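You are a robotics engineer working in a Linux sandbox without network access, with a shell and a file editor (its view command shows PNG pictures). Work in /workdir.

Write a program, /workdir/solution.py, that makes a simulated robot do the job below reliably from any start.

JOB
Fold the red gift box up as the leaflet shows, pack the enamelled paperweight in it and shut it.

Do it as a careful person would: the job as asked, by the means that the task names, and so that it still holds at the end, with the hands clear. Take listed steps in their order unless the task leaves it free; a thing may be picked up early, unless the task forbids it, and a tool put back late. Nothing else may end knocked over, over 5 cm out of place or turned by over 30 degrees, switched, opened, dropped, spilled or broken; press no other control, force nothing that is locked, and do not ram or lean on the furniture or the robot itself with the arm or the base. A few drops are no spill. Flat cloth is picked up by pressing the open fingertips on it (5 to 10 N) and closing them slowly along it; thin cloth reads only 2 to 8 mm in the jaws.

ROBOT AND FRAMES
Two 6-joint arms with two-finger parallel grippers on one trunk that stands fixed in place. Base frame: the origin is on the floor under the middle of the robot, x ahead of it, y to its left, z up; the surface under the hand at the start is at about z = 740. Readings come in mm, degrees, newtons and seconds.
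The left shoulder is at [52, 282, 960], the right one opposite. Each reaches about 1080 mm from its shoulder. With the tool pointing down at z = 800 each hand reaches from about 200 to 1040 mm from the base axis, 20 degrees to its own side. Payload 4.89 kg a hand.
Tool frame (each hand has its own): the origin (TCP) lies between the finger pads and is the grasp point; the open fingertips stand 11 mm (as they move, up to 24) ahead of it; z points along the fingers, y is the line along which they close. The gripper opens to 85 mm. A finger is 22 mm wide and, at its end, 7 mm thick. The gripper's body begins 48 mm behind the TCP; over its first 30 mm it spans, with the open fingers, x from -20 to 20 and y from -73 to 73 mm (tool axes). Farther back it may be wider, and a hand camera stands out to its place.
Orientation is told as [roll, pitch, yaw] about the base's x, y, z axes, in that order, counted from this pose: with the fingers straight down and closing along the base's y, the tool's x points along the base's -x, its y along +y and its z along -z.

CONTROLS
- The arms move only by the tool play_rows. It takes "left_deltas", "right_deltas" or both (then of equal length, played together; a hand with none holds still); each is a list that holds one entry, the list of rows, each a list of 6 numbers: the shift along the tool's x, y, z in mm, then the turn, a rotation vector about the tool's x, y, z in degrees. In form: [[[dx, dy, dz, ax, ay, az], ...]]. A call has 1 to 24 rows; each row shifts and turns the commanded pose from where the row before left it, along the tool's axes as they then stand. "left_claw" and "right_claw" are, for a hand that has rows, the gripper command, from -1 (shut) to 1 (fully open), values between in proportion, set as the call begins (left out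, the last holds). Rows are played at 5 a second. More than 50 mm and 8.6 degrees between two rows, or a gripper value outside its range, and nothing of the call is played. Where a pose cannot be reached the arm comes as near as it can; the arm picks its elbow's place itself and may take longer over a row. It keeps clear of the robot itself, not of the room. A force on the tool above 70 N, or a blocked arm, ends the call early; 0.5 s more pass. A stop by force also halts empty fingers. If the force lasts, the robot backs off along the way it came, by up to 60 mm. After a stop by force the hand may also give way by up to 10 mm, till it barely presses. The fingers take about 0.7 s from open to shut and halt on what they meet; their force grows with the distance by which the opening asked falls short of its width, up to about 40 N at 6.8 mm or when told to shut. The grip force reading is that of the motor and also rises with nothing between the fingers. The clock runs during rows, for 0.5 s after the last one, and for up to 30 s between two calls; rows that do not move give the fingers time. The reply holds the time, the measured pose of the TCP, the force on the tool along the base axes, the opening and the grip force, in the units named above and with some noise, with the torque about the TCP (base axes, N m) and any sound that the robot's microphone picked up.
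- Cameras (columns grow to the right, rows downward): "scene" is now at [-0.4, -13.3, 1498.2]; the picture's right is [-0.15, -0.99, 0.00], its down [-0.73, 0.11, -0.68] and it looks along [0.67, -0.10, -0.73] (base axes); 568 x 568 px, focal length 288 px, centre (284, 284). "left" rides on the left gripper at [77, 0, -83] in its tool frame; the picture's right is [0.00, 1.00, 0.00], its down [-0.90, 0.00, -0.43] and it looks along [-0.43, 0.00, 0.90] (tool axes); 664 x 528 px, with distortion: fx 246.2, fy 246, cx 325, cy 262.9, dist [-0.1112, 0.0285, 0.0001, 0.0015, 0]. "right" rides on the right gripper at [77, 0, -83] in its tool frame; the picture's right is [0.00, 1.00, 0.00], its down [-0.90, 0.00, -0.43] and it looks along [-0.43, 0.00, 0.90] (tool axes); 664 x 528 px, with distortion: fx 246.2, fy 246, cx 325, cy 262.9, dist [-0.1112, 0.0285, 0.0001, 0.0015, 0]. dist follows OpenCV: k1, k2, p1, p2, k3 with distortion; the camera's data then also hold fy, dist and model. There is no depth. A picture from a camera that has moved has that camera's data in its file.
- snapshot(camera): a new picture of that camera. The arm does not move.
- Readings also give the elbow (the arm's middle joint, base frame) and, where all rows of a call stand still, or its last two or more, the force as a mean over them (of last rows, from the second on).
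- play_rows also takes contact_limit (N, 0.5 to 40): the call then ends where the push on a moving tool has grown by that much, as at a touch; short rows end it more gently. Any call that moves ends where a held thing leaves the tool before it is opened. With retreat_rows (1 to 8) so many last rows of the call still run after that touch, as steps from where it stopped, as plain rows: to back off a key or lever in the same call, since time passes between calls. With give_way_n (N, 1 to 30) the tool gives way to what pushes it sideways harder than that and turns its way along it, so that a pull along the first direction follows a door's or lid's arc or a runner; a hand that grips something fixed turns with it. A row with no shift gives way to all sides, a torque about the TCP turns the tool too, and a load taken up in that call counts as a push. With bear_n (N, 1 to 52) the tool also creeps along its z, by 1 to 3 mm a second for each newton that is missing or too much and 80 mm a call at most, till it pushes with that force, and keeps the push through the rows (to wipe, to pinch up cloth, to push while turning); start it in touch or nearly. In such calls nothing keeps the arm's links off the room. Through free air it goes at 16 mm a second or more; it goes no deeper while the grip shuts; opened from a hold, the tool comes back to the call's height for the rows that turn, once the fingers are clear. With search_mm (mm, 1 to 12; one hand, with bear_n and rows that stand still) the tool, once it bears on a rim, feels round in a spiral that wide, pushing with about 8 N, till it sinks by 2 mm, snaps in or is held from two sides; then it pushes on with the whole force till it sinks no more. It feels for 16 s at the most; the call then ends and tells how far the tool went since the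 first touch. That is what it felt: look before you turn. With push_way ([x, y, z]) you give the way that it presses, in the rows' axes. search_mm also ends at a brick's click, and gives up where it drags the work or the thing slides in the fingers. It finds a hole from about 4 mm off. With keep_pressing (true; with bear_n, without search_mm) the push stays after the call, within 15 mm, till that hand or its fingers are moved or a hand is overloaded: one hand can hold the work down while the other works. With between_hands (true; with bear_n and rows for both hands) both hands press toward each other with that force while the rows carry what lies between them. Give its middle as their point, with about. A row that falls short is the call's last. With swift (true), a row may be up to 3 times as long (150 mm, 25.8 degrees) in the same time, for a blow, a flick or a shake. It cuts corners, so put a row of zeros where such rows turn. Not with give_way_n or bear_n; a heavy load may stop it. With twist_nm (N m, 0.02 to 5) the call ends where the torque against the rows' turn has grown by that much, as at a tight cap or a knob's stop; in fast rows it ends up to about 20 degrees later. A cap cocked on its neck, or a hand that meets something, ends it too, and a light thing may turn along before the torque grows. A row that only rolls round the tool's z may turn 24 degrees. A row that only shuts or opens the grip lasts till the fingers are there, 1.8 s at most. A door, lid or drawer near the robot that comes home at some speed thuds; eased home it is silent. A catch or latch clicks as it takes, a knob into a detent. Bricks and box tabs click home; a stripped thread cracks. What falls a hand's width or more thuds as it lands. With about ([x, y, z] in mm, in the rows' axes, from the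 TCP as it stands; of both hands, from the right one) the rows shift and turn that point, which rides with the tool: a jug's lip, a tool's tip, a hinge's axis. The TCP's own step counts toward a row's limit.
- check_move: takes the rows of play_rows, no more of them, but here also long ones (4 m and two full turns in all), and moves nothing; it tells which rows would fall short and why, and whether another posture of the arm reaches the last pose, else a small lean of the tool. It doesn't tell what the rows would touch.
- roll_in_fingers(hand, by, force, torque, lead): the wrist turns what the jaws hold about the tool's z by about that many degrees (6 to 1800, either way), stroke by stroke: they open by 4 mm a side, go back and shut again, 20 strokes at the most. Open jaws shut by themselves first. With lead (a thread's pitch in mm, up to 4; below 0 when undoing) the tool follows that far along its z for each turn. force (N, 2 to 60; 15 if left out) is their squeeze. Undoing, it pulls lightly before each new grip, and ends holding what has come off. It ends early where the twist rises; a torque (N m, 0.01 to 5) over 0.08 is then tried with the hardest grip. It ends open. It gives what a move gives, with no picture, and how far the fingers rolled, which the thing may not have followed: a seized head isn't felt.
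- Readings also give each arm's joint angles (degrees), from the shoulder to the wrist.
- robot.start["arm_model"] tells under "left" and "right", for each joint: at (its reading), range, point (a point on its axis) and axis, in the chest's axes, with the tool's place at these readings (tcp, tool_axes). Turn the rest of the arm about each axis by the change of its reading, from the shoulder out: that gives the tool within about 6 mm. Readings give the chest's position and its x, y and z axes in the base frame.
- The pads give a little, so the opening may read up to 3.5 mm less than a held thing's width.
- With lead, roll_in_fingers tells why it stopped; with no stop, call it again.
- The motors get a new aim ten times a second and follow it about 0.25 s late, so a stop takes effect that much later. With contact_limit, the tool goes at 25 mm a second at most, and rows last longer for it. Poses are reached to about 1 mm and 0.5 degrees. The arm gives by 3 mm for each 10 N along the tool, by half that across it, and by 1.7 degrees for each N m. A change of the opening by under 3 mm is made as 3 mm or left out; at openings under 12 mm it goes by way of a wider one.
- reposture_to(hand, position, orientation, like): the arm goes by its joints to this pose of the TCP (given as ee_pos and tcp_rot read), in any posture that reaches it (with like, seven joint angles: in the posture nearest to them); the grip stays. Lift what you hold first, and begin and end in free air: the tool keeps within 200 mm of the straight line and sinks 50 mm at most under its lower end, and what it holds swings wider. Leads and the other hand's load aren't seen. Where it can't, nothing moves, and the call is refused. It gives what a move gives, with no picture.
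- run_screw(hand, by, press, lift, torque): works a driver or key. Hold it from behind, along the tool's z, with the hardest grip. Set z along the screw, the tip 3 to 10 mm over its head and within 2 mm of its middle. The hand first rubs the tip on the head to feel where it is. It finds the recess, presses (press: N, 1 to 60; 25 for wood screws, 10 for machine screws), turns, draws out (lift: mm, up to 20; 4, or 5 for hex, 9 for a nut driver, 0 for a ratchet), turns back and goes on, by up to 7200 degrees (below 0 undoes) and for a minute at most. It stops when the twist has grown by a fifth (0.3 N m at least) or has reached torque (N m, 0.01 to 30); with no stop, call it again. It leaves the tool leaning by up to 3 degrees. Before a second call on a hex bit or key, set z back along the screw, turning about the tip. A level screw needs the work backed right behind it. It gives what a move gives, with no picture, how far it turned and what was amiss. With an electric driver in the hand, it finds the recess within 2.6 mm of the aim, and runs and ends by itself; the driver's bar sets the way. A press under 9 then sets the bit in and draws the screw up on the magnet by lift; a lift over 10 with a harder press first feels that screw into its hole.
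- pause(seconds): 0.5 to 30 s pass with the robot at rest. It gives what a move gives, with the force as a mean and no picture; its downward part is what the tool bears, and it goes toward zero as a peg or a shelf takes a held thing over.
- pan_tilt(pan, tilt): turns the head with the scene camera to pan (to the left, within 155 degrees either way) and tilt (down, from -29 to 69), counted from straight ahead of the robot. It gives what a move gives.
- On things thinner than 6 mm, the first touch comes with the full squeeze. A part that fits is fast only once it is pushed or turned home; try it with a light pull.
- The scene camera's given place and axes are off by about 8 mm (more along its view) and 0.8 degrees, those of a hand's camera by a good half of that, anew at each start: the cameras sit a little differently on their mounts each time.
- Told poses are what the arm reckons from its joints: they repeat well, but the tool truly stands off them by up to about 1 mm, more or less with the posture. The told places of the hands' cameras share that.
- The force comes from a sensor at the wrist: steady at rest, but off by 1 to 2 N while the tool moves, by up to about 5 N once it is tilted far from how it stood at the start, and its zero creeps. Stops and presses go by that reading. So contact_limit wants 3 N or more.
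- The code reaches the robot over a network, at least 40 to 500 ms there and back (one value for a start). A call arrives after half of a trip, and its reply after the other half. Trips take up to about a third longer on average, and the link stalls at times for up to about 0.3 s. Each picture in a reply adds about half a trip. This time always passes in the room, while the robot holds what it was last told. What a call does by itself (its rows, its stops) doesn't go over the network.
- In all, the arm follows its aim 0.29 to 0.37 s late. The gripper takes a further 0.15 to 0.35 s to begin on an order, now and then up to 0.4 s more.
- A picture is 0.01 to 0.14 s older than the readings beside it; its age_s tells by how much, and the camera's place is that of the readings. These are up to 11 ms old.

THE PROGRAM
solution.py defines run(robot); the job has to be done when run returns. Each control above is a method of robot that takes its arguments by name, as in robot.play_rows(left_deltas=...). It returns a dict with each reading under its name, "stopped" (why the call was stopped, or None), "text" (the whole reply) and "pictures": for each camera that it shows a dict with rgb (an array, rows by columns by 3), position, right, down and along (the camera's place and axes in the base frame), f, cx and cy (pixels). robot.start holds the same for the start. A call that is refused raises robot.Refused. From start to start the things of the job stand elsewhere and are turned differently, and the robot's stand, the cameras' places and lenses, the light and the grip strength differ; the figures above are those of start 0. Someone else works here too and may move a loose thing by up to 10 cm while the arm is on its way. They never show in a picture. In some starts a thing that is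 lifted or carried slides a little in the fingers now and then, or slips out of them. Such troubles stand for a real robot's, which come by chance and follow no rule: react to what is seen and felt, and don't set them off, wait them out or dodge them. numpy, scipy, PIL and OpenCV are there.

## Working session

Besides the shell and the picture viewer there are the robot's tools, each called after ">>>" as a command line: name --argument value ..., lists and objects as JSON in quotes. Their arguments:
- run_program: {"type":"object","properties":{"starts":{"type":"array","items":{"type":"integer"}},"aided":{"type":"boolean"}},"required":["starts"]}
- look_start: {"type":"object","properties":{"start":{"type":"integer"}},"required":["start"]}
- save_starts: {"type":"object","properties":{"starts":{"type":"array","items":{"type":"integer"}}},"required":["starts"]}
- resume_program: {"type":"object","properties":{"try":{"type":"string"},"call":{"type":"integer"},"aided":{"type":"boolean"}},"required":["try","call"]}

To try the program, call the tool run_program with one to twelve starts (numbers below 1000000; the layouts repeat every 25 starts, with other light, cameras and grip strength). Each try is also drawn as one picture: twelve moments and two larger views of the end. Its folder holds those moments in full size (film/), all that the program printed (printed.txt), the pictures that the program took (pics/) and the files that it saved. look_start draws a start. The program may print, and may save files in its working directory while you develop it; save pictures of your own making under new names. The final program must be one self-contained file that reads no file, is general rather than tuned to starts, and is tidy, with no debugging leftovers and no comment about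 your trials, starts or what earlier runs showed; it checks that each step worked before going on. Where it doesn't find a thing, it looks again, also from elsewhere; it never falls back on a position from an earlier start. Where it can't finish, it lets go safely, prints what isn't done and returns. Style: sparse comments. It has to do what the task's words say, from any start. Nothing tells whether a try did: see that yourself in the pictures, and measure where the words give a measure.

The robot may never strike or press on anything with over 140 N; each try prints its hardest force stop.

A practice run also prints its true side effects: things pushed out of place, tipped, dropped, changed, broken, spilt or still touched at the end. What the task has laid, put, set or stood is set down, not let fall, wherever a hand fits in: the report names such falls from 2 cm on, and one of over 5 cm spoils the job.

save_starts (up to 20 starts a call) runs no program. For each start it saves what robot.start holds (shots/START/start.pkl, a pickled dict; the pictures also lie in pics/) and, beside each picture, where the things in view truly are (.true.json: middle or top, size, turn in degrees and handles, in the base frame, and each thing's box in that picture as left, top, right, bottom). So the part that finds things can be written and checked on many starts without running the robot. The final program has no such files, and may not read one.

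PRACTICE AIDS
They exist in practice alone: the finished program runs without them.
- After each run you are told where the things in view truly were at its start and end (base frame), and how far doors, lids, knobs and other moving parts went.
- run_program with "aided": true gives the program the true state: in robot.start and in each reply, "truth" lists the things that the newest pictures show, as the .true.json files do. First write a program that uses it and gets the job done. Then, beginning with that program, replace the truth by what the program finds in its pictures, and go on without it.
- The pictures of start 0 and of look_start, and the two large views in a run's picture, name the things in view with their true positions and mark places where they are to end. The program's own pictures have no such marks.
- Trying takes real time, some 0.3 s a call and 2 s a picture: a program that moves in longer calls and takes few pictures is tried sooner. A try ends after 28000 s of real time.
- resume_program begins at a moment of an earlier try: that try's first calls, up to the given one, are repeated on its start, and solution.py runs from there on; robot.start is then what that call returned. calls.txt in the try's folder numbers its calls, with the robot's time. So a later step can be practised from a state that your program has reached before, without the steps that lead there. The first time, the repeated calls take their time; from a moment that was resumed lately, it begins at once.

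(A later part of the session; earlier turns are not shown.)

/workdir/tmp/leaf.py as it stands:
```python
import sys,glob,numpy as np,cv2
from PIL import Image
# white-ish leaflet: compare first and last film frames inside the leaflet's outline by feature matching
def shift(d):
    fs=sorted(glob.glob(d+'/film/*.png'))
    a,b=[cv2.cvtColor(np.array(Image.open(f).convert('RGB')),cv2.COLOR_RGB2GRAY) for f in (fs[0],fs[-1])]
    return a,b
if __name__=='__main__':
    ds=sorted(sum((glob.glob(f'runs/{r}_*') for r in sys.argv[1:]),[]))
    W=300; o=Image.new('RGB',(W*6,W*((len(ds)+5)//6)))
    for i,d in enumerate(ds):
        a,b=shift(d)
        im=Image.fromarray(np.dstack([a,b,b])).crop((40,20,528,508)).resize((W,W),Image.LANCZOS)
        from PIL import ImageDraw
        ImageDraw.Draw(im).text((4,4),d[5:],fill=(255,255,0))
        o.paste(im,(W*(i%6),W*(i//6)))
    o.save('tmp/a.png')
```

View /workdir/tmp/a.png

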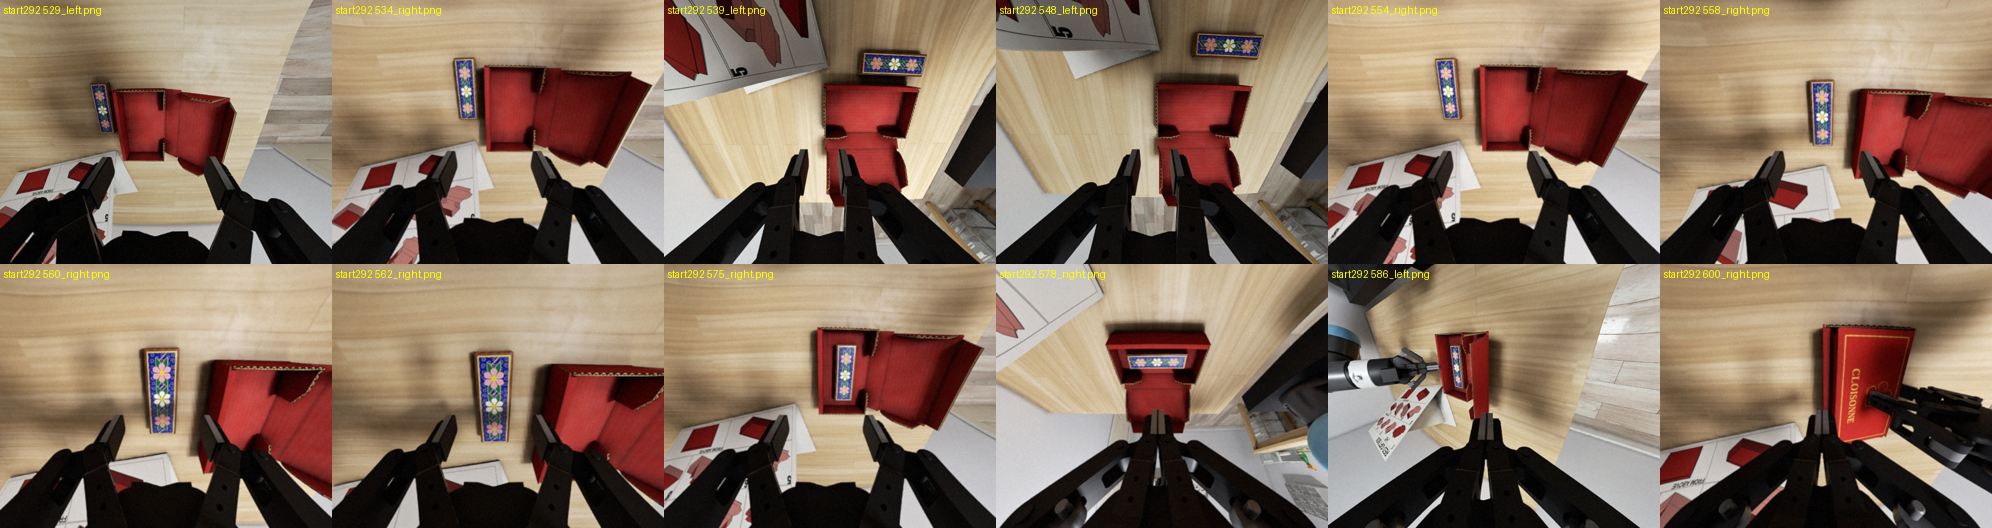

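>>> run_program --starts '[200,201,202,203,204,206,214,215,216,219,220,221]'

```text
start 200: the program ran to its end; ended at 810 s after 458 calls; force stops 0; side effects: none; picture: runs/122_start200/film.png
truly, at the start (base frame, mm): red gift box middle [761.0, 145.0, 741.0], turned -38.0 degrees; enamelled paperweight middle [756.0, -298.0, 751.0], turned 126.0 degrees; red gift box inside top [762.0, 146.0, 743.0], turned -38.0 degrees; red gift box left back ear middle [719.0, 275.0, 741.0], turned to 0.0 degrees (shut 90.0, open 0.0); red gift box left lid wing middle [773.0, 329.0, 741.0], turned to 0.0 degrees (shut 90.0, open 0.0); red gift box left side middle [671.0, 214.0, 741.0], turned to 0.0 degrees (shut 90.0, open 0.0); red gift box inner wall middle [683.0, 44.0, 741.0], turned to -0.0 degrees (shut 90.0, open 0.0); red gift box back wall middle [808.0, 207.0, 741.0], turned to -0.0 degrees (shut 90.0, open 0.0); red gift box lid middle [853.0, 265.0, 741.0], turned to -0.0 degrees (shut 90.0, open 0.0); red gift box left front ear middle [622.0, 151.0, 741.0], turned to -0.0 degrees (shut 90.0, open 0.0); red gift box wall top middle [698.0, 63.0, 741.0], turned to -0.0 degrees (shut 90.0, open 0.0); red gift box lid flap middle [895.0, 319.0, 741.0], turned to 0.0 degrees (shut 90.0, open 0.0); red gift box right front ear middle [801.0, 12.0, 741.0], turned to -0.0 degrees (shut 90.0, open 0.0); red gift box front wall middle [713.0, 83.0, 741.0], turned to -0.0 degrees (shut 90.0, open 0.0); red gift box right lid wing middle [936.0, 204.0, 741.0], turned to 0.0 degrees (shut 90.0, open 0.0); red gift box right back ear middle [897.0, 137.0, 741.0], turned to 0.0 degrees (shut 90.0, open 0.0)
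truly, at the end (base frame, mm): red gift box left lid wing middle [589.0, 77.0, 770.0], turned to 92.7 degrees (shut 90.0, open 0.0); red gift box left side middle [583.0, 73.0, 763.0], turned to 89.7 degrees (shut 90.0, open 0.0)
truly, parts that move: red gift box left back ear turns from 90 (shut) to 0 (open) degrees: 0 at the start, -27.9 to 156.2 on the way, 89.3 at the end; red gift box left lid wing turns from 90 (shut) to 0 (open) degrees: 0 at the start, -0.3 to 159.9 on the way, 92.7 at the end; red gift box left side turns from 90 (shut) to 0 (open) degrees: 0 at the start, 0 to 146.3 on the way, 89.7 at the end; red gift box inner wall turns from 90 (shut) to 0 (open) degrees: -0 at the start, -0 to 109.4 on the way, 96.8 at the end; red gift box back wall turns from 90 (shut) to 0 (open) degrees: -0 at the start, -0.2 to 90.7 on the way, 87 at the end; red gift box lid turns from 90 (shut) to 0 (open) degrees: -0 at the start, -3.5 to 92.1 on the way, 92.1 at the end; red gift box left front ear turns from 90 (shut) to 0 (open) degrees: -0 at the start, -27.9 to 157.1 on the way, 89.5 at the end; red gift box wall top turns from 90 (shut) to 0 (open) degrees: -0 at the start, -0.5 to 98.5 on the way, 82.2 at the end

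start 201: the program ran to its end; ended at 794 s after 448 calls; force stops 0; side effects: none; picture: runs/122_start201/film.png
truly, at the start (base frame, mm): red gift box middle [696.0, 65.0, 741.0], turned 149.0 degrees; enamelled paperweight middle [751.0, -250.0, 751.0], turned -161.0 degrees; red gift box inside top [695.0, 63.0, 743.0], turned 149.0 degrees; red gift box lid flap middle [582.0, -123.0, 741.0], turned to 0.0 degrees (shut 90.0, open 0.0); red gift box left lid wing middle [704.0, -120.0, 741.0], turned to 0.0 degrees (shut 90.0, open 0.0); red gift box lid middle [618.0, -64.0, 741.0], turned to -0.0 degrees (shut 90.0, open 0.0); red gift box right side middle [599.0, 124.0, 741.0], turned to 0.0 degrees (shut 90.0, open 0.0); red gift box right front ear middle [641.0, 192.0, 741.0], turned to -0.0 degrees (shut 90.0, open 0.0); red gift box left back ear middle [752.0, -60.0, 741.0], turned to 0.0 degrees (shut 90.0, open 0.0); red gift box right back ear middle [559.0, 57.0, 741.0], turned to 0.0 degrees (shut 90.0, open 0.0); red gift box back wall middle [655.0, -2.0, 741.0], turned to -0.0 degrees (shut 90.0, open 0.0); red gift box right lid wing middle [529.0, -14.0, 741.0], turned to 0.0 degrees (shut 90.0, open 0.0); red gift box front wall middle [737.0, 132.0, 741.0], turned to -0.0 degrees (shut 90.0, open 0.0); red gift box wall top middle [749.0, 153.0, 741.0], turned to -0.0 degrees (shut 90.0, open 0.0); red gift box left side middle [793.0, 6.0, 741.0], turned to 0.0 degrees (shut 90.0, open 0.0); red gift box inner wall middle [762.0, 174.0, 741.0], turned to -0.0 degrees (shut 90.0, open 0.0)
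truly, at the end (base frame, mm): 
truly, parts that move: red gift box lid flap turns from 90 (shut) to 0 (open) degrees: 0 at the start, -6.1 to 111.8 on the way, 87.4 at the end; red gift box left lid wing turns from 90 (shut) to 0 (open) degrees: 0 at the start, -0.4 to 165 on the way, 95.8 at the end; red gift box lid turns from 90 (shut) to 0 (open) degrees: -0 at the start, -3.7 to 91.9 on the way, 91.9 at the end; red gift box right side turns from 90 (shut) to 0 (open) degrees: 0 at the start, 0 to 148.2 on the way, 89.6 at the end; red gift box right front ear turns from 90 (shut) to 0 (open) degrees: -0 at the start, -35.3 to 156.1 on the way, 89.5 at the end; red gift box left back ear turns from 90 (shut) to 0 (open) degrees: 0 at the start, -29.9 to 157.1 on the way, 89.3 at the end; red gift box right back ear turns from 90 (shut) to 0 (open) degrees: 0 at the start, -35.2 to 157.8 on the way, 89.3 at the end; red gift box back wall turns from 90 (shut) to 0 (open) degrees: -0 at the start, -0.1 to 90.7 on the way, 87 at the end

start 202: the program ran to its end; ended at 872 s after 480 calls; force stops 0; side effects: none; picture: runs/122_start202/film.png
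truly, at the start (base frame, mm): red gift box middle [793.0, 82.0, 741.0], turned -27.0 degrees; enamelled paperweight middle [833.0, -206.0, 751.0], turned 18.0 degrees; red gift box inside top [794.0, 83.0, 743.0], turned -27.0 degrees; red gift box left back ear middle [727.0, 202.0, 741.0], turned to 0.0 degrees (shut 90.0, open 0.0); red gift box left lid wing middle [770.0, 265.0, 741.0], turned to 0.0 degrees (shut 90.0, open 0.0); red gift box left side middle [692.0, 132.0, 741.0], turned to 0.0 degrees (shut 90.0, open 0.0); red gift box lid middle [861.0, 217.0, 741.0], turned to -0.0 degrees (shut 90.0, open 0.0); red gift box back wall middle [828.0, 152.0, 741.0], turned to -0.0 degrees (shut 90.0, open 0.0); red gift box left front ear middle [656.0, 60.0, 741.0], turned to -0.0 degrees (shut 90.0, open 0.0); red gift box lid flap middle [891.0, 278.0, 741.0], turned to 0.0 degrees (shut 90.0, open 0.0); red gift box inner wall middle [736.0, -33.0, 741.0], turned to -0.0 degrees (shut 90.0, open 0.0); red gift box front wall middle [758.0, 12.0, 741.0], turned to -0.0 degrees (shut 90.0, open 0.0); red gift box wall top middle [747.0, -11.0, 741.0], turned to -0.0 degrees (shut 90.0, open 0.0); red gift box right lid wing middle [953.0, 173.0, 741.0], turned to 0.0 degrees (shut 90.0, open 0.0); red gift box right back ear middle [929.0, 100.0, 741.0], turned to 0.0 degrees (shut 90.0, open 0.0); red gift box right side middle [894.0, 31.0, 741.0], turned to 0.0 degrees (shut 90.0, open 0.0)
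truly, at the end (base frame, mm): red gift box left lid wing middle [616.0, 93.0, 769.0], turned to 94.8 degrees (shut 90.0, open 0.0); red gift box left side middle [610.0, 90.0, 763.0], turned to 90.0 degrees (shut 90.0, open 0.0)
truly, parts that move: red gift box left back ear turns from 90 (shut) to 0 (open) degrees: 0 at the start, -38.3 to 156.2 on the way, 89.3 at the end; red gift box left lid wing turns from 90 (shut) to 0 (open) degrees: 0 at the start, 0 to 164.3 on the way, 94.8 at the end; red gift box left side turns from 90 (shut) to 0 (open) degrees: 0 at the start, 0 to 148.9 on the way, 90 at the end; red gift box lid turns from 90 (shut) to 0 (open) degrees: -0 at the start, -3.6 to 92.4 on the way, 92.4 at the end; red gift box back wall turns from 90 (shut) to 0 (open) degrees: -0 at the start, -0.3 to 90.6 on the way, 87 at the end; red gift box left front ear turns from 90 (shut) to 0 (open) degrees: -0 at the start, -38.4 to 158 on the way, 89.5 at the end; red gift box lid flap turns from 90 (shut) to 0 (open) degrees: 0 at the start, -3.5 to 115.9 on the way, 86.9 at the end; red gift box inner wall turns from 90 (shut) to 0 (open) degrees: -0 at the start, -0.7 to 109.2 on the way, 95.4 at the end
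back wall: stopped in row 13 (left hand): the held thing left the tool; the commanded pose is now the measured one

start 203: the program ran to its end; ended at 854 s after 460 calls; force stops 0; side effects: none; picture: runs/122_start203/film.png
truly, at the start (base frame, mm): red gift box middle [755.0, -95.0, 741.0], turned 10.0 degrees; enamelled paperweight middle [799.0, -370.0, 751.0], turned -147.0 degrees; red gift box inside top [754.0, -93.0, 743.0], turned 10.0 degrees; red gift box left front ear middle [657.0, -193.0, 741.0], turned to -0.0 degrees (shut 90.0, open 0.0); red gift box left lid wing middle [628.0, 39.0, 741.0], turned to 0.0 degrees (shut 90.0, open 0.0); red gift box inner wall middle [776.0, -220.0, 741.0], turned to -0.0 degrees (shut 90.0, open 0.0); red gift box wall top middle [772.0, -196.0, 741.0], turned to -0.0 degrees (shut 90.0, open 0.0); red gift box left back ear middle [630.0, -37.0, 741.0], turned to 0.0 degrees (shut 90.0, open 0.0); red gift box front wall middle [768.0, -172.0, 741.0], turned to -0.0 degrees (shut 90.0, open 0.0); red gift box lid flap middle [717.0, 122.0, 741.0], turned to 0.0 degrees (shut 90.0, open 0.0); red gift box lid middle [729.0, 54.0, 741.0], turned to -0.0 degrees (shut 90.0, open 0.0); red gift box left side middle [643.0, -114.0, 741.0], turned to 0.0 degrees (shut 90.0, open 0.0); red gift box back wall middle [741.0, -18.0, 741.0], turned to -0.0 degrees (shut 90.0, open 0.0); red gift box right front ear middle [880.0, -155.0, 741.0], turned to -0.0 degrees (shut 90.0, open 0.0); red gift box right lid wing middle [830.0, 74.0, 741.0], turned to 0.0 degrees (shut 90.0, open 0.0)
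truly, at the end (base frame, mm): 
truly, parts that move: red gift box left front ear turns from 90 (shut) to 0 (open) degrees: -0 at the start, -39.7 to 158.5 on the way, 89.5 at the end; red gift box left lid wing turns from 90 (shut) to 0 (open) degrees: 0 at the start, 0 to 162.3 on the way, 93.7 at the end; red gift box inner wall turns from 90 (shut) to 0 (open) degrees: -0 at the start, -1.1 to 108.4 on the way, 94 at the end; red gift box wall top turns from 90 (shut) to 0 (open) degrees: -0 at the start, -0.6 to 98.4 on the way, 85 at the end; red gift box left back ear turns from 90 (shut) to 0 (open) degrees: 0 at the start, -39.7 to 156.5 on the way, 89.3 at the end; red gift box front wall turns from 90 (shut) to 0 (open) degrees: -0 at the start, -0.4 to 90.7 on the way, 89.3 at the end; red gift box lid flap turns from 90 (shut) to 0 (open) degrees: 0 at the start, -2.4 to 101.7 on the way, 87.3 at the end; red gift box lid turns from 90 (shut) to 0 (open) degrees: -0 at the start, -2.2 to 92 on the way, 92 at the end

start 204: the program ran to its end; ended at 773 s after 436 calls; force stops 0; side effects: none; picture: runs/122_start204/film.png
truly, at the start (base frame, mm): red gift box middle [720.0, 64.0, 741.0], turned -113.0 degrees; enamelled paperweight middle [793.0, -244.0, 751.0], turned -22.0 degrees; red gift box inside top [722.0, 63.0, 743.0], turned -113.0 degrees; red gift box inner wall middle [602.0, 113.0, 741.0], turned to 0.0 degrees (shut 90.0, open 0.0); red gift box wall top middle [625.0, 104.0, 741.0], turned to -0.0 degrees (shut 90.0, open 0.0); red gift box front wall middle [648.0, 94.0, 741.0], turned to -0.0 degrees (shut 90.0, open 0.0); red gift box left front ear middle [690.0, 199.0, 741.0], turned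 to -0.0 degrees (shut 90.0, open 0.0); red gift box right front ear middle [602.0, -9.0, 741.0], turned to -0.0 degrees (shut 90.0, open 0.0); red gift box left side middle [764.0, 168.0, 741.0], turned to 0.0 degrees (shut 90.0, open 0.0); red gift box right side middle [676.0, -41.0, 741.0], turned to 0.0 degrees (shut 90.0, open 0.0); red gift box right lid wing middle [822.0, -90.0, 741.0], turned to 0.0 degrees (shut 90.0, open 0.0); red gift box right back ear middle [748.0, -70.0, 741.0], turned to 0.0 degrees (shut 90.0, open 0.0); red gift box back wall middle [792.0, 33.0, 741.0], turned to -0.0 degrees (shut 90.0, open 0.0); red gift box left back ear middle [835.0, 138.0, 741.0], turned to 0.0 degrees (shut 90.0, open 0.0)
truly, at the end (base frame, mm): 
truly, parts that move: red gift box inner wall turns from 90 (shut) to 0 (open) degrees: 0 at the start, -1 to 108.2 on the way, 97.4 at the end; red gift box wall top turns from 90 (shut) to 0 (open) degrees: -0 at the start, -0.6 to 98.2 on the way, 81.6 at the end; red gift box front wall turns from 90 (shut) to 0 (open) degrees: -0 at the start, -0.2 to 90.6 on the way, 89.4 at the end; red gift box left front ear turns from 90 (shut) to 0 (open) degrees: -0 at the start, -28.8 to 154.4 on the way, 89.5 at the end; red gift box right front ear turns from 90 (shut) to 0 (open) degrees: -0 at the start, -35.8 to 158.5 on the way, 89.5 at the end; red gift box left side turns from 90 (shut) to 0 (open) degrees: 0 at the start, 0 to 146.8 on the way, 89.6 at the end; red gift box right side turns from 90 (shut) to 0 (open) degrees: 0 at the start, 0 to 148.3 on the way, 88.9 at the end; red gift box right lid wing turns from 90 (shut) to 0 (open) degrees: 0 at the start, -0.4 to 160.4 on the way, 90.5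 at the end

start 206: the program ran to its end; ended at 769 s after 454 calls; force stops 0; side effects: none; picture: runs/122_start206/film.png
truly, at the start (base frame, mm): red gift box middle [777.0, 45.0, 741.0], turned 8.0 degrees; enamelled paperweight middle [778.0, -185.0, 751.0], turned 49.0 degrees; red gift box inside top [776.0, 47.0, 743.0], turned 8.0 degrees; red gift box left lid wing middle [653.0, 182.0, 741.0], turned to 0.0 degrees (shut 90.0, open 0.0); red gift box left back ear middle [654.0, 105.0, 741.0], turned to 0.0 degrees (shut 90.0, open 0.0); red gift box lid flap middle [745.0, 262.0, 741.0], turned to 0.0 degrees (shut 90.0, open 0.0); red gift box lid middle [755.0, 195.0, 741.0], turned to -0.0 degrees (shut 90.0, open 0.0); red gift box left front ear middle [676.0, -51.0, 741.0], turned to -0.0 degrees (shut 90.0, open 0.0); red gift box back wall middle [765.0, 122.0, 741.0], turned to -0.0 degrees (shut 90.0, open 0.0); red gift box left side middle [665.0, 29.0, 741.0], turned to 0.0 degrees (shut 90.0, open 0.0); red gift box inner wall middle [795.0, -81.0, 741.0], turned to -0.0 degrees (shut 90.0, open 0.0); red gift box wall top middle [791.0, -57.0, 741.0], turned to -0.0 degrees (shut 90.0, open 0.0); red gift box right lid wing middle [856.0, 212.0, 741.0], turned to 0.0 degrees (shut 90.0, open 0.0); red gift box front wall middle [788.0, -33.0, 741.0], turned to -0.0 degrees (shut 90.0, open 0.0); red gift box right back ear middle [877.0, 138.0, 741.0], turned to 0.0 degrees (shut 90.0, open 0.0); red gift box right side middle [889.0, 61.0, 741.0], turned to 0.0 degrees (shut 90.0, open 0.0)
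truly, at the end (base frame, mm): 
truly, parts that move: red gift box left lid wing turns from 90 (shut) to 0 (open) degrees: 0 at the start, -0.1 to 157.2 on the way, 89 at the end; red gift box left back ear turns from 90 (shut) to 0 (open) degrees: 0 at the start, -36.3 to 157.9 on the way, 89.3 at the end; red gift box lid flap turns from 90 (shut) to 0 (open) degrees: 0 at the start, -5.7 to 115.1 on the way, 87.2 at the end; red gift box lid turns from 90 (shut) to 0 (open) degrees: -0 at the start, -2.6 to 92.1 on the way, 92.1 at the end; red gift box left front ear turns from 90 (shut) to 0 (open) degrees: -0 at the start, -36.4 to 153.8 on the way, 89.5 at the end; red gift box back wall turns from 90 (shut) to 0 (open) degrees: -0 at the start, -0.2 to 90.7 on the way, 86.9 at the end; red gift box left side turns from 90 (shut) to 0 (open) degrees: 0 at the start, 0 to 148.4 on the way, 90.1 at the end; red gift box inner wall turns from 90 (shut) to 0 (open) degrees: -0 at the start, -1.1 to 109.1 on the way, 97.2 at the end

start 214: the program ran to its end; ended at 918 s after 447 calls; force stops 0; side effects: none; picture: runs/122_start214/film.png
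truly, at the start (base frame, mm): red gift box middle [763.0, 113.0, 741.0], turned 28.0 degrees; enamelled paperweight middle [794.0, -257.0, 751.0], turned -36.0 degrees; red gift box inside top [762.0, 115.0, 743.0], turned 28.0 degrees; red gift box left lid wing middle [600.0, 200.0, 741.0], turned to 0.0 degrees (shut 90.0, open 0.0); red gift box lid flap middle [659.0, 307.0, 741.0], turned to 0.0 degrees (shut 90.0, open 0.0); red gift box lid middle [692.0, 247.0, 741.0], turned to -0.0 degrees (shut 90.0, open 0.0); red gift box left back ear middle [627.0, 128.0, 741.0], turned to 0.0 degrees (shut 90.0, open 0.0); red gift box back wall middle [726.0, 182.0, 741.0], turned to -0.0 degrees (shut 90.0, open 0.0); red gift box right lid wing middle [781.0, 297.0, 741.0], turned to 0.0 degrees (shut 90.0, open 0.0); red gift box left side middle [663.0, 60.0, 741.0], turned to 0.0 degrees (shut 90.0, open 0.0); red gift box right back ear middle [826.0, 235.0, 741.0], turned to 0.0 degrees (shut 90.0, open 0.0); red gift box left front ear middle [701.0, -11.0, 741.0], turned to -0.0 degrees (shut 90.0, open 0.0); red gift box right side middle [863.0, 167.0, 741.0], turned to 0.0 degrees (shut 90.0, open 0.0); red gift box front wall middle [800.0, 44.0, 741.0], turned to -0.0 degrees (shut 90.0, open 0.0); red gift box inner wall middle [823.0, 1.0, 741.0], turned to -0.0 degrees (shut 90.0, open 0.0); red gift box wall top middle [812.0, 22.0, 741.0], turned to -0.0 degrees (shut 90.0, open 0.0)
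truly, at the end (base frame, mm): red gift box left lid wing middle [588.0, 71.0, 770.0], turned to 88.8 degrees (shut 90.0, open 0.0); red gift box left side middle [583.0, 66.0, 763.0], turned to 89.5 degrees (shut 90.0, open 0.0)
truly, parts that move: red gift box left lid wing turns from 90 (shut) to 0 (open) degrees: 0 at the start, -0.4 to 159 on the way, 88.8 at the end; red gift box lid flap turns from 90 (shut) to 0 (open) degrees: 0 at the start, -9.7 to 101.9 on the way, 87.3 at the end; red gift box lid turns from 90 (shut) to 0 (open) degrees: -0 at the start, -2.1 to 92 on the way, 92 at the end; red gift box left back ear turns from 90 (shut) to 0 (open) degrees: 0 at the start, -28 to 156.1 on the way, 89.3 at the end; red gift box back wall turns from 90 (shut) to 0 (open) degrees: -0 at the start, -0.1 to 91.2 on the way, 86.9 at the end; red gift box right lid wing turns from 90 (shut) to 0 (open) degrees: 0 at the start, -0.4 to 148.8 on the way, 87.2 at the end; red gift box left side turns from 90 (shut) to 0 (open) degrees: 0 at the start, 0 to 146.6 on the way, 89.5 at the end; red gift box right back ear turns from 90 (shut) to 0 (open) degrees: 0 at the start, -26.9 to 156 on the way, 89.4 at the end

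start 215: the program ran to its end; ended at 826 s after 446 calls; force stops 0; side effects: none; picture: runs/122_start215/film.png
truly, at the start (base frame, mm): red gift box middle [694.0, 14.0, 741.0], turned -112.0 degrees; enamelled paperweight middle [743.0, -237.0, 751.0], turned -82.0 degrees; red gift box inside top [696.0, 13.0, 743.0], turned -112.0 degrees; red gift box left front ear middle [661.0, 148.0, 741.0], turned to -0.0 degrees (shut 90.0, open 0.0); red gift box left side middle [736.0, 119.0, 741.0], turned to 0.0 degrees (shut 90.0, open 0.0); red gift box right back ear middle [725.0, -120.0, 741.0], turned to 0.0 degrees (shut 90.0, open 0.0); red gift box right lid wing middle [800.0, -138.0, 741.0], turned to 0.0 degrees (shut 90.0, open 0.0); red gift box inner wall middle [576.0, 61.0, 741.0], turned to 0.0 degrees (shut 90.0, open 0.0); red gift box wall top middle [599.0, 52.0, 741.0], turned to -0.0 degrees (shut 90.0, open 0.0); red gift box front wall middle [622.0, 43.0, 741.0], turned to -0.0 degrees (shut 90.0, open 0.0); red gift box right side middle [653.0, -91.0, 741.0], turned to 0.0 degrees (shut 90.0, open 0.0); red gift box left back ear middle [808.0, 90.0, 741.0], turned to 0.0 degrees (shut 90.0, open 0.0); red gift box right front ear middle [578.0, -62.0, 741.0], turned to -0.0 degrees (shut 90.0, open 0.0); red gift box back wall middle [767.0, -15.0, 741.0], turned to -0.0 degrees (shut 90.0, open 0.0)
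truly, at the end (base frame, mm): red gift box middle [682.0, 33.0, 741.0], turned 3.0 degrees
truly, parts that move: red gift box left front ear turns from 90 (shut) to 0 (open) degrees: -0 at the start, -27.9 to 158.2 on the way, 89.5 at the end; red gift box left side turns from 90 (shut) to 0 (open) degrees: 0 at the start, 0 to 146.5 on the way, 90 at the end; red gift box right back ear turns from 90 (shut) to 0 (open) degrees: 0 at the start, -42.8 to 157.3 on the way, 89.3 at the end; red gift box right lid wing turns from 90 (shut) to 0 (open) degrees: 0 at the start, -0.1 to 154.3 on the way, 88.6 at the end; red gift box inner wall turns from 90 (shut) to 0 (open) degrees: 0 at the start, -1.2 to 108.7 on the way, 96.6 at the end; red gift box wall top turns from 90 (shut) to 0 (open) degrees: -0 at the start, -0.6 to 98.4 on the way, 82.4 at the end; red gift box front wall turns from 90 (shut) to 0 (open) degrees: -0 at the start, -0.3 to 90.7 on the way, 89.4 at the end; red gift box right side turns from 90 (shut) to 0 (open) degrees: 0 at the start, 0 to 150 on the way, 89.5 at the end

start 216: the program ran to its end; ended at 943 s after 466 calls; force stops 0; side effects: none; picture: runs/122_start216/film.png
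truly, at the start (base frame, mm): red gift box middle [815.0, 127.0, 741.0], turned 56.0 degrees; enamelled paperweight middle [882.0, -199.0, 751.0], turned 125.0 degrees; red gift box inside top [813.0, 128.0, 743.0], turned 56.0 degrees; red gift box lid flap middle [631.0, 248.0, 741.0], turned to 0.0 degrees (shut 90.0, open 0.0); red gift box lid middle [689.0, 210.0, 741.0], turned to -0.0 degrees (shut 90.0, open 0.0); red gift box right lid wing middle [743.0, 297.0, 741.0], turned to 0.0 degrees (shut 90.0, open 0.0); red gift box left lid wing middle [630.0, 126.0, 741.0], turned to 0.0 degrees (shut 90.0, open 0.0); red gift box back wall middle [749.0, 170.0, 741.0], turned to -0.0 degrees (shut 90.0, open 0.0); red gift box left front ear middle [819.0, -12.0, 741.0], turned to -0.0 degrees (shut 90.0, open 0.0); red gift box right back ear middle [812.0, 264.0, 741.0], turned to 0.0 degrees (shut 90.0, open 0.0); red gift box left side middle [752.0, 32.0, 741.0], turned to 0.0 degrees (shut 90.0, open 0.0); red gift box left back ear middle [688.0, 75.0, 741.0], turned to 0.0 degrees (shut 90.0, open 0.0)
truly, at the end (base frame, mm): 
truly, parts that move: red gift box lid flap turns from 90 (shut) to 0 (open) degrees: 0 at the start, -2.4 to 108.4 on the way, 87.2 at the end; red gift box lid turns from 90 (shut) to 0 (open) degrees: -0 at the start, -3.1 to 92.1 on the way, 92.1 at the end; red gift box right lid wing turns from 90 (shut) to 0 (open) degrees: 0 at the start, -0.1 to 159.5 on the way, 90.7 at the end; red gift box left lid wing turns from 90 (shut) to 0 (open) degrees: 0 at the start, -0.1 to 160.6 on the way, 93.3 at the end; red gift box back wall turns from 90 (shut) to 0 (open) degrees: -0 at the start, -0.5 to 91.3 on the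 way, 87 at the end; red gift box left front ear turns from 90 (shut) to 0 (open) degrees: -0 at the start, -27.9 to 159.6 on the way, 89.5 at the end; red gift box right back ear turns from 90 (shut) to 0 (open) degrees: 0 at the start, -27.6 to 155 on the way, 89.4 at the end; red gift box left side turns from 90 (shut) to 0 (open) degrees: 0 at the start, 0 to 146.4 on the way, 90 at the end

start 219: the program ran to its end; ended at 801 s after 457 calls; force stops 0; side effects: none; picture: runs/122_start219/film.png
truly, at the start (base frame, mm): red gift box middle [794.0, -18.0, 741.0], turned -52.0 degrees; enamelled paperweight middle [849.0, -283.0, 751.0], turned -122.0 degrees; red gift box inside top [795.0, -17.0, 743.0], turned -52.0 degrees; red gift box left back ear middle [787.0, 119.0, 741.0], turned to 0.0 degrees (shut 90.0, open 0.0); red gift box left lid wing middle [853.0, 157.0, 741.0], turned to 0.0 degrees (shut 90.0, open 0.0); red gift box left side middle [725.0, 72.0, 741.0], turned to 0.0 degrees (shut 90.0, open 0.0); red gift box left front ear middle [661.0, 23.0, 741.0], turned to -0.0 degrees (shut 90.0, open 0.0); red gift box back wall middle [856.0, 30.0, 741.0], turned to -0.0 degrees (shut 90.0, open 0.0); red gift box lid middle [914.0, 74.0, 741.0], turned to -0.0 degrees (shut 90.0, open 0.0); red gift box lid flap middle [968.0, 116.0, 741.0], turned to 0.0 degrees (shut 90.0, open 0.0); red gift box front wall middle [732.0, -66.0, 741.0], turned to -0.0 degrees (shut 90.0, open 0.0); red gift box wall top middle [712.0, -81.0, 741.0], turned to -0.0 degrees (shut 90.0, open 0.0); red gift box inner wall middle [693.0, -96.0, 741.0], turned to -0.0 degrees (shut 90.0, open 0.0); red gift box right lid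 wing middle [978.0, -5.0, 741.0], turned to 0.0 degrees (shut 90.0, open 0.0); red gift box right back ear middle [924.0, -60.0, 741.0], turned to 0.0 degrees (shut 90.0, open 0.0); red gift box right front ear middle [799.0, -156.0, 741.0], turned to -0.0 degrees (shut 90.0, open 0.0)
truly, at the end (base frame, mm): 
truly, parts that move: red gift box left back ear turns from 90 (shut) to 0 (open) degrees: 0 at the start, -29.2 to 158.2 on the way, 89.3 at the end; red gift box left lid wing turns from 90 (shut) to 0 (open) degrees: 0 at the start, -0.4 to 157.5 on the way, 89.9 at the end; red gift box left side turns from 90 (shut) to 0 (open) degrees: 0 at the start, 0 to 146.8 on the way, 90.1 at the end; red gift box left front ear turns from 90 (shut) to 0 (open) degrees: -0 at the start, -29.2 to 161.1 on the way, 89.5 at the end; red gift box back wall turns from 90 (shut) to 0 (open) degrees: -0 at the start, -0.1 to 90.9 on the way, 87 at the end; red gift box lid turns from 90 (shut) to 0 (open) degrees: -0 at the start, -1.5 to 92.3 on the way, 92.3 at the end; red gift box lid flap turns from 90 (shut) to 0 (open) degrees: 0 at the start, -4.9 to 101.5 on the way, 87 at the end; red gift box front wall turns from 90 (shut) to 0 (open) degrees: -0 at the start, -0.1 to 90.8 on the way, 89.4 at the end

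start 220: the program ran to its end; ended at 911 s after 482 calls; force stops 0; side effects: none; picture: runs/122_start220/film.png
truly, at the start (base frame, mm): red gift box middle [745.0, 104.0, 741.0], turned -21.0 degrees; enamelled paperweight middle [791.0, -202.0, 751.0], turned 82.0 degrees; red gift box inside top [746.0, 106.0, 743.0], turned -21.0 degrees; red gift box left back ear middle [668.0, 218.0, 741.0], turned to 0.0 degrees (shut 90.0, open 0.0); red gift box left side middle [640.0, 145.0, 741.0], turned to 0.0 degrees (shut 90.0, open 0.0); red gift box left lid wing middle [705.0, 285.0, 741.0], turned to 0.0 degrees (shut 90.0, open 0.0); red gift box left front ear middle [611.0, 70.0, 741.0], turned to -0.0 degrees (shut 90.0, open 0.0); red gift box inner wall middle [699.0, -15.0, 741.0], turned to -0.0 degrees (shut 90.0, open 0.0); red gift box wall top middle [708.0, 8.0, 741.0], turned to -0.0 degrees (shut 90.0, open 0.0); red gift box back wall middle [774.0, 177.0, 741.0], turned to -0.0 degrees (shut 90.0, open 0.0); red gift box front wall middle [717.0, 31.0, 741.0], turned to -0.0 degrees (shut 90.0, open 0.0); red gift box lid middle [800.0, 245.0, 741.0], turned to -0.0 degrees (shut 90.0, open 0.0)
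truly, at the end (base frame, mm): red gift box left lid wing middle [589.0, 71.0, 770.0], turned to 93.2 degrees (shut 90.0, open 0.0); red gift box left side middle [584.0, 66.0, 763.0], turned to 89.6 degrees (shut 90.0, open 0.0); red gift box back wall middle [673.0, 128.0, 763.0], turned to 87.0 degrees (shut 90.0, open 0.0)
truly, parts that move: red gift box left back ear turns from 90 (shut) to 0 (open) degrees: 0 at the start, -29.8 to 156.8 on the way, 89.3 at the end; red gift box left side turns from 90 (shut) to 0 (open) degrees: 0 at the start, 0 to 147 on the way, 89.6 at the end; red gift box left lid wing turns from 90 (shut) to 0 (open) degrees: 0 at the start, -0.3 to 162 on the way, 93.2 at the end; red gift box left front ear turns from 90 (shut) to 0 (open) degrees: -0 at the start, -29.9 to 156.2 on the way, 89.5 at the end; red gift box inner wall turns from 90 (shut) to 0 (open) degrees: -0 at the start, -1 to 109.4 on the way, 95.4 at the end; red gift box wall top turns from 90 (shut) to 0 (open) degrees: -0 at the start, -0.6 to 98.5 on the way, 83.6 at the end; red gift box back wall turns from 90 (shut) to 0 (open) degrees: -0 at the start, -0.1 to 91.5 on the way, 87 at the end; red gift box front wall turns from 90 (shut) to 0 (open) degrees: -0 at the start, -0.2 to 90.7 on the way, 89.3 at the end

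start 221: the program ran to its end; ended at 930 s after 466 calls; force stops 0; side effects: none; picture: runs/122_start221/film.png
truly, at the start (base frame, mm): red gift box middle [860.0, 49.0, 741.0], turned 129.0 degrees; enamelled paperweight middle [837.0, -333.0, 751.0], turned 128.0 degrees; red gift box inside top [859.0, 48.0, 743.0], turned 129.0 degrees; red gift box right lid wing middle [676.0, 32.0, 741.0], turned to 0.0 degrees (shut 90.0, open 0.0); red gift box right back ear middle [729.0, 88.0, 741.0], turned to 0.0 degrees (shut 90.0, open 0.0); red gift box right side middle [789.0, 137.0, 741.0], turned to 0.0 degrees (shut 90.0, open 0.0); red gift box lid flap middle [689.0, -89.0, 741.0], turned to 0.0 degrees (shut 90.0, open 0.0); red gift box lid middle [743.0, -46.0, 741.0], turned to -0.0 degrees (shut 90.0, open 0.0); red gift box back wall middle [799.0, 0.0, 741.0], turned to -0.0 degrees (shut 90.0, open 0.0); red gift box right front ear middle [852.0, 187.0, 741.0], turned to -0.0 degrees (shut 90.0, open 0.0); red gift box left lid wing middle [805.0, -127.0, 741.0], turned to 0.0 degrees (shut 90.0, open 0.0)
truly, at the end (base frame, mm): 
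truly, parts that move: red gift box right lid wing turns from 90 (shut) to 0 (open) degrees: 0 at the start, -0.1 to 159.5 on the way, 90.6 at the end; red gift box right back ear turns from 90 (shut) to 0 (open) degrees: 0 at the start, -47.7 to 157.8 on the way, 89.4 at the end; red gift box right side turns from 90 (shut) to 0 (open) degrees: 0 at the start, 0 to 151.3 on the way, 90.4 at the end; red gift box lid flap turns from 90 (shut) to 0 (open) degrees: 0 at the start, -5.2 to 99.8 on the way, 86.6 at the end; red gift box lid turns from 90 (shut) to 0 (open) degrees: -0 at the start, -3.8 to 92.8 on the way, 92.8 at the end; red gift box back wall turns from 90 (shut) to 0 (open) degrees: -0 at the start, -0.3 to 90.6 on the way, 87 at the end; red gift box right front ear turns from 90 (shut) to 0 (open) degrees: -0 at the start, -47.8 to 160.5 on the way, 89.6 at the end; red gift box left lid wing turns from 90 (shut) to 0 (open) degrees: 0 at the start, -0.5 to 163.7 on the way, 92.9 at the end
```

```bash
cd /workdir && mkdir -p old/src_122 && cp src/*.py old/src_122/ && cp solution.py old/solution_122.py && python3 tmp/leaf.py 122 >/dev/null; cp tmp/a.png tmp/leaf122.png; python3 tmp/ends.py 122; cat tmp/ends.py
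```

```text
runs/122_start200 ''
runs/122_start201 ''
runs/122_start202 'back wall: stopped in row 13 (left hand): the held thing left the tool; the commanded pose is now the measured one\n'
runs/122_start203 ''
runs/122_start204 ''
runs/122_start206 ''
runs/122_start214 ''
runs/122_start215 ''
runs/122_start216 ''
runs/122_start219 ''
runs/122_start220 ''
runs/122_start221 ''
import sys,glob
from PIL import Image, ImageDraw
ds=sorted(glob.glob(f'runs/{sys.argv[1]}_start*'))
W=Image.new('RGB',(4*480,((len(ds)+3)//4)*382))
for k,d in enumerate(ds):
    f=sorted(glob.glob(d+'/pics/*_right.png'))[-1]
    im=Image.open(f).convert('RGB').resize((480,382)); ImageDraw.Draw(im).text((5,5),d[5:],fill=(255,255,0))
    W.paste(im,(480*(k%4),382*(k//4)))
    print(d,repr(open(d+'/printed.txt').read()))
W.save('tmp/a.png')
```

View /workdir/tmp/a.png

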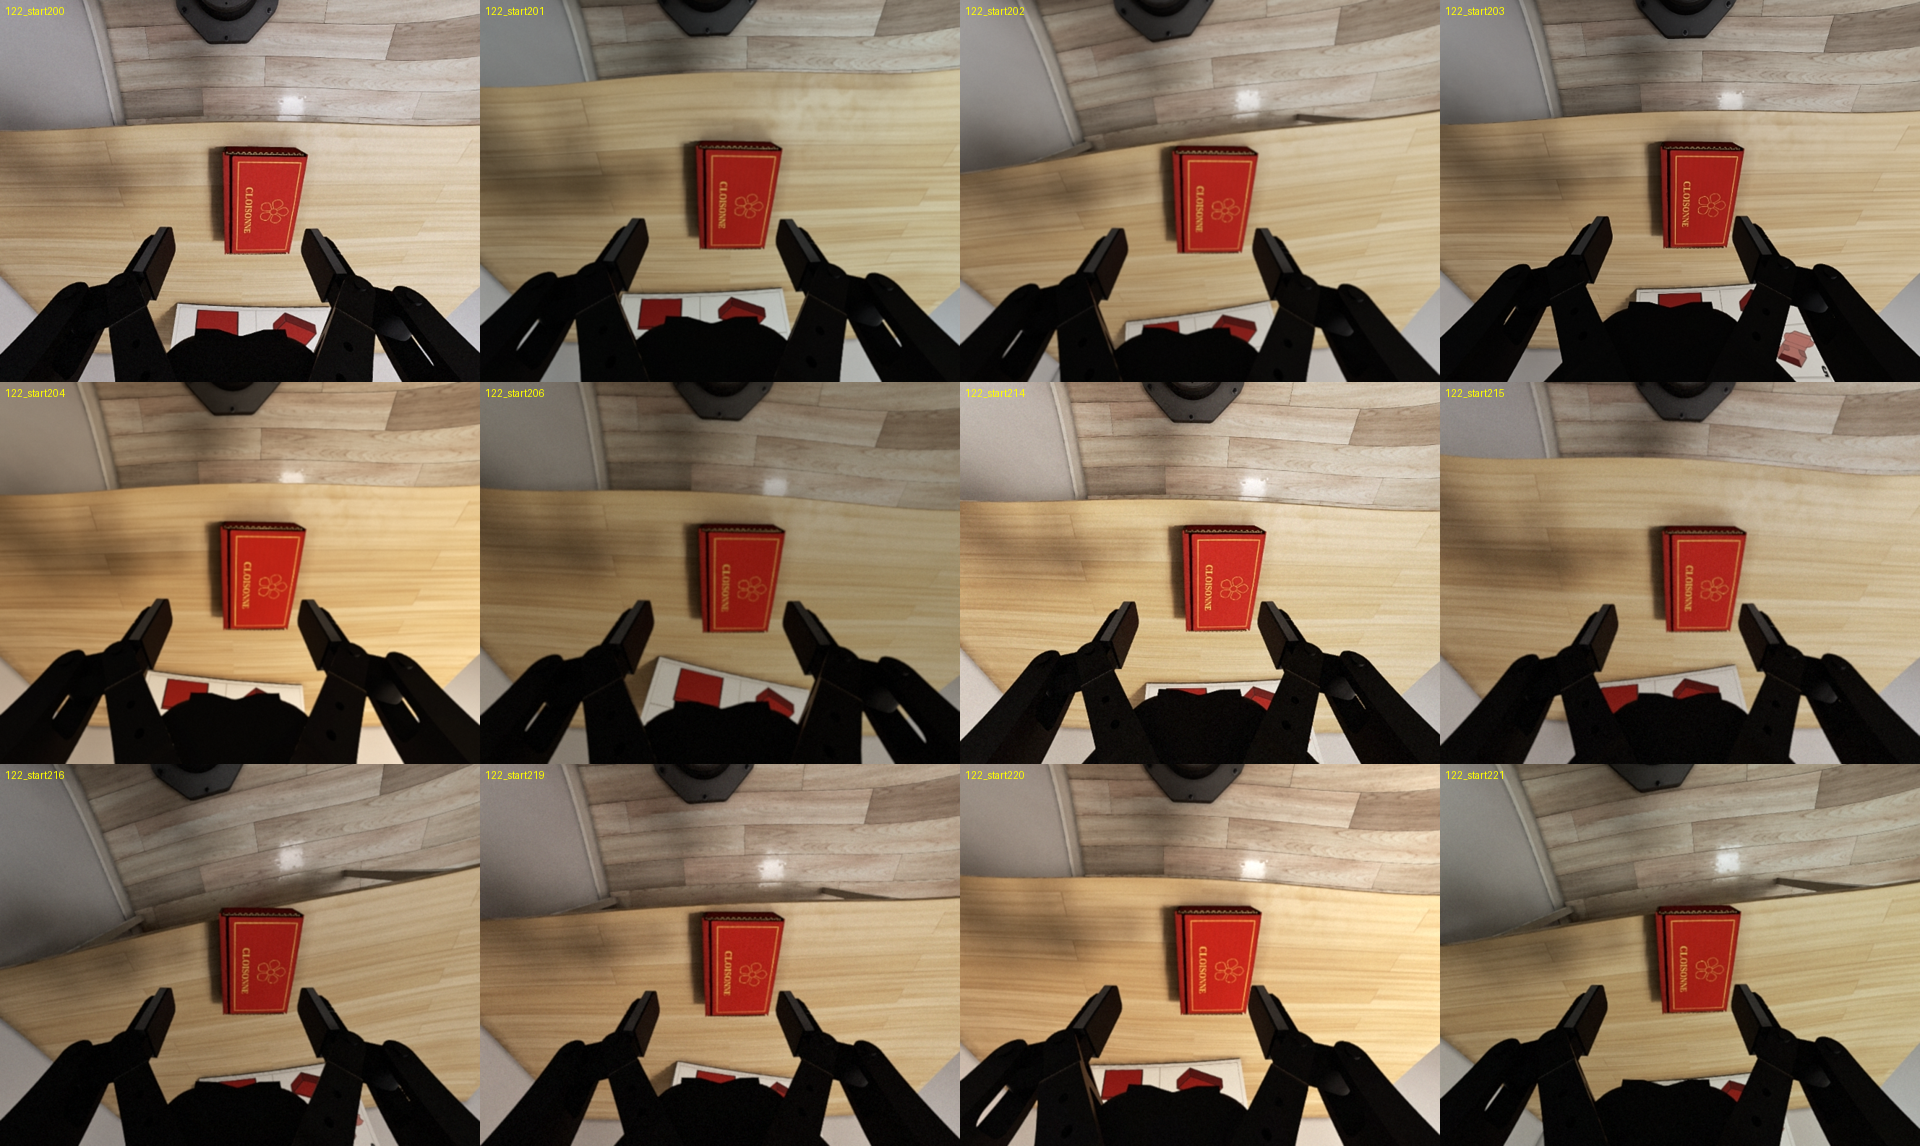

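```bash
cd /workdir && cat > tmp/inside.py <<'EOF'
import sys,glob
from PIL import Image, ImageDraw
ds=sorted(glob.glob(f'runs/{sys.argv[1]}_start*'))
W=Image.new('RGB',(6*300,((len(ds)+5)//6)*240))
for k,d in enumerate(ds):
    f=sorted(glob.glob(d+'/pics/*_right.png'))[-4]
    im=Image.open(f).convert('RGB').crop((180,100,480,340)); ImageDraw.Draw(im).text((5,5),d[5:],fill=(0,0,255))
    W.paste(im,(300*(k%6),240*(k//6)))
W.save('tmp/b.png')
EOF
python3 tmp/inside.py 122
```

```text
(no output)
```

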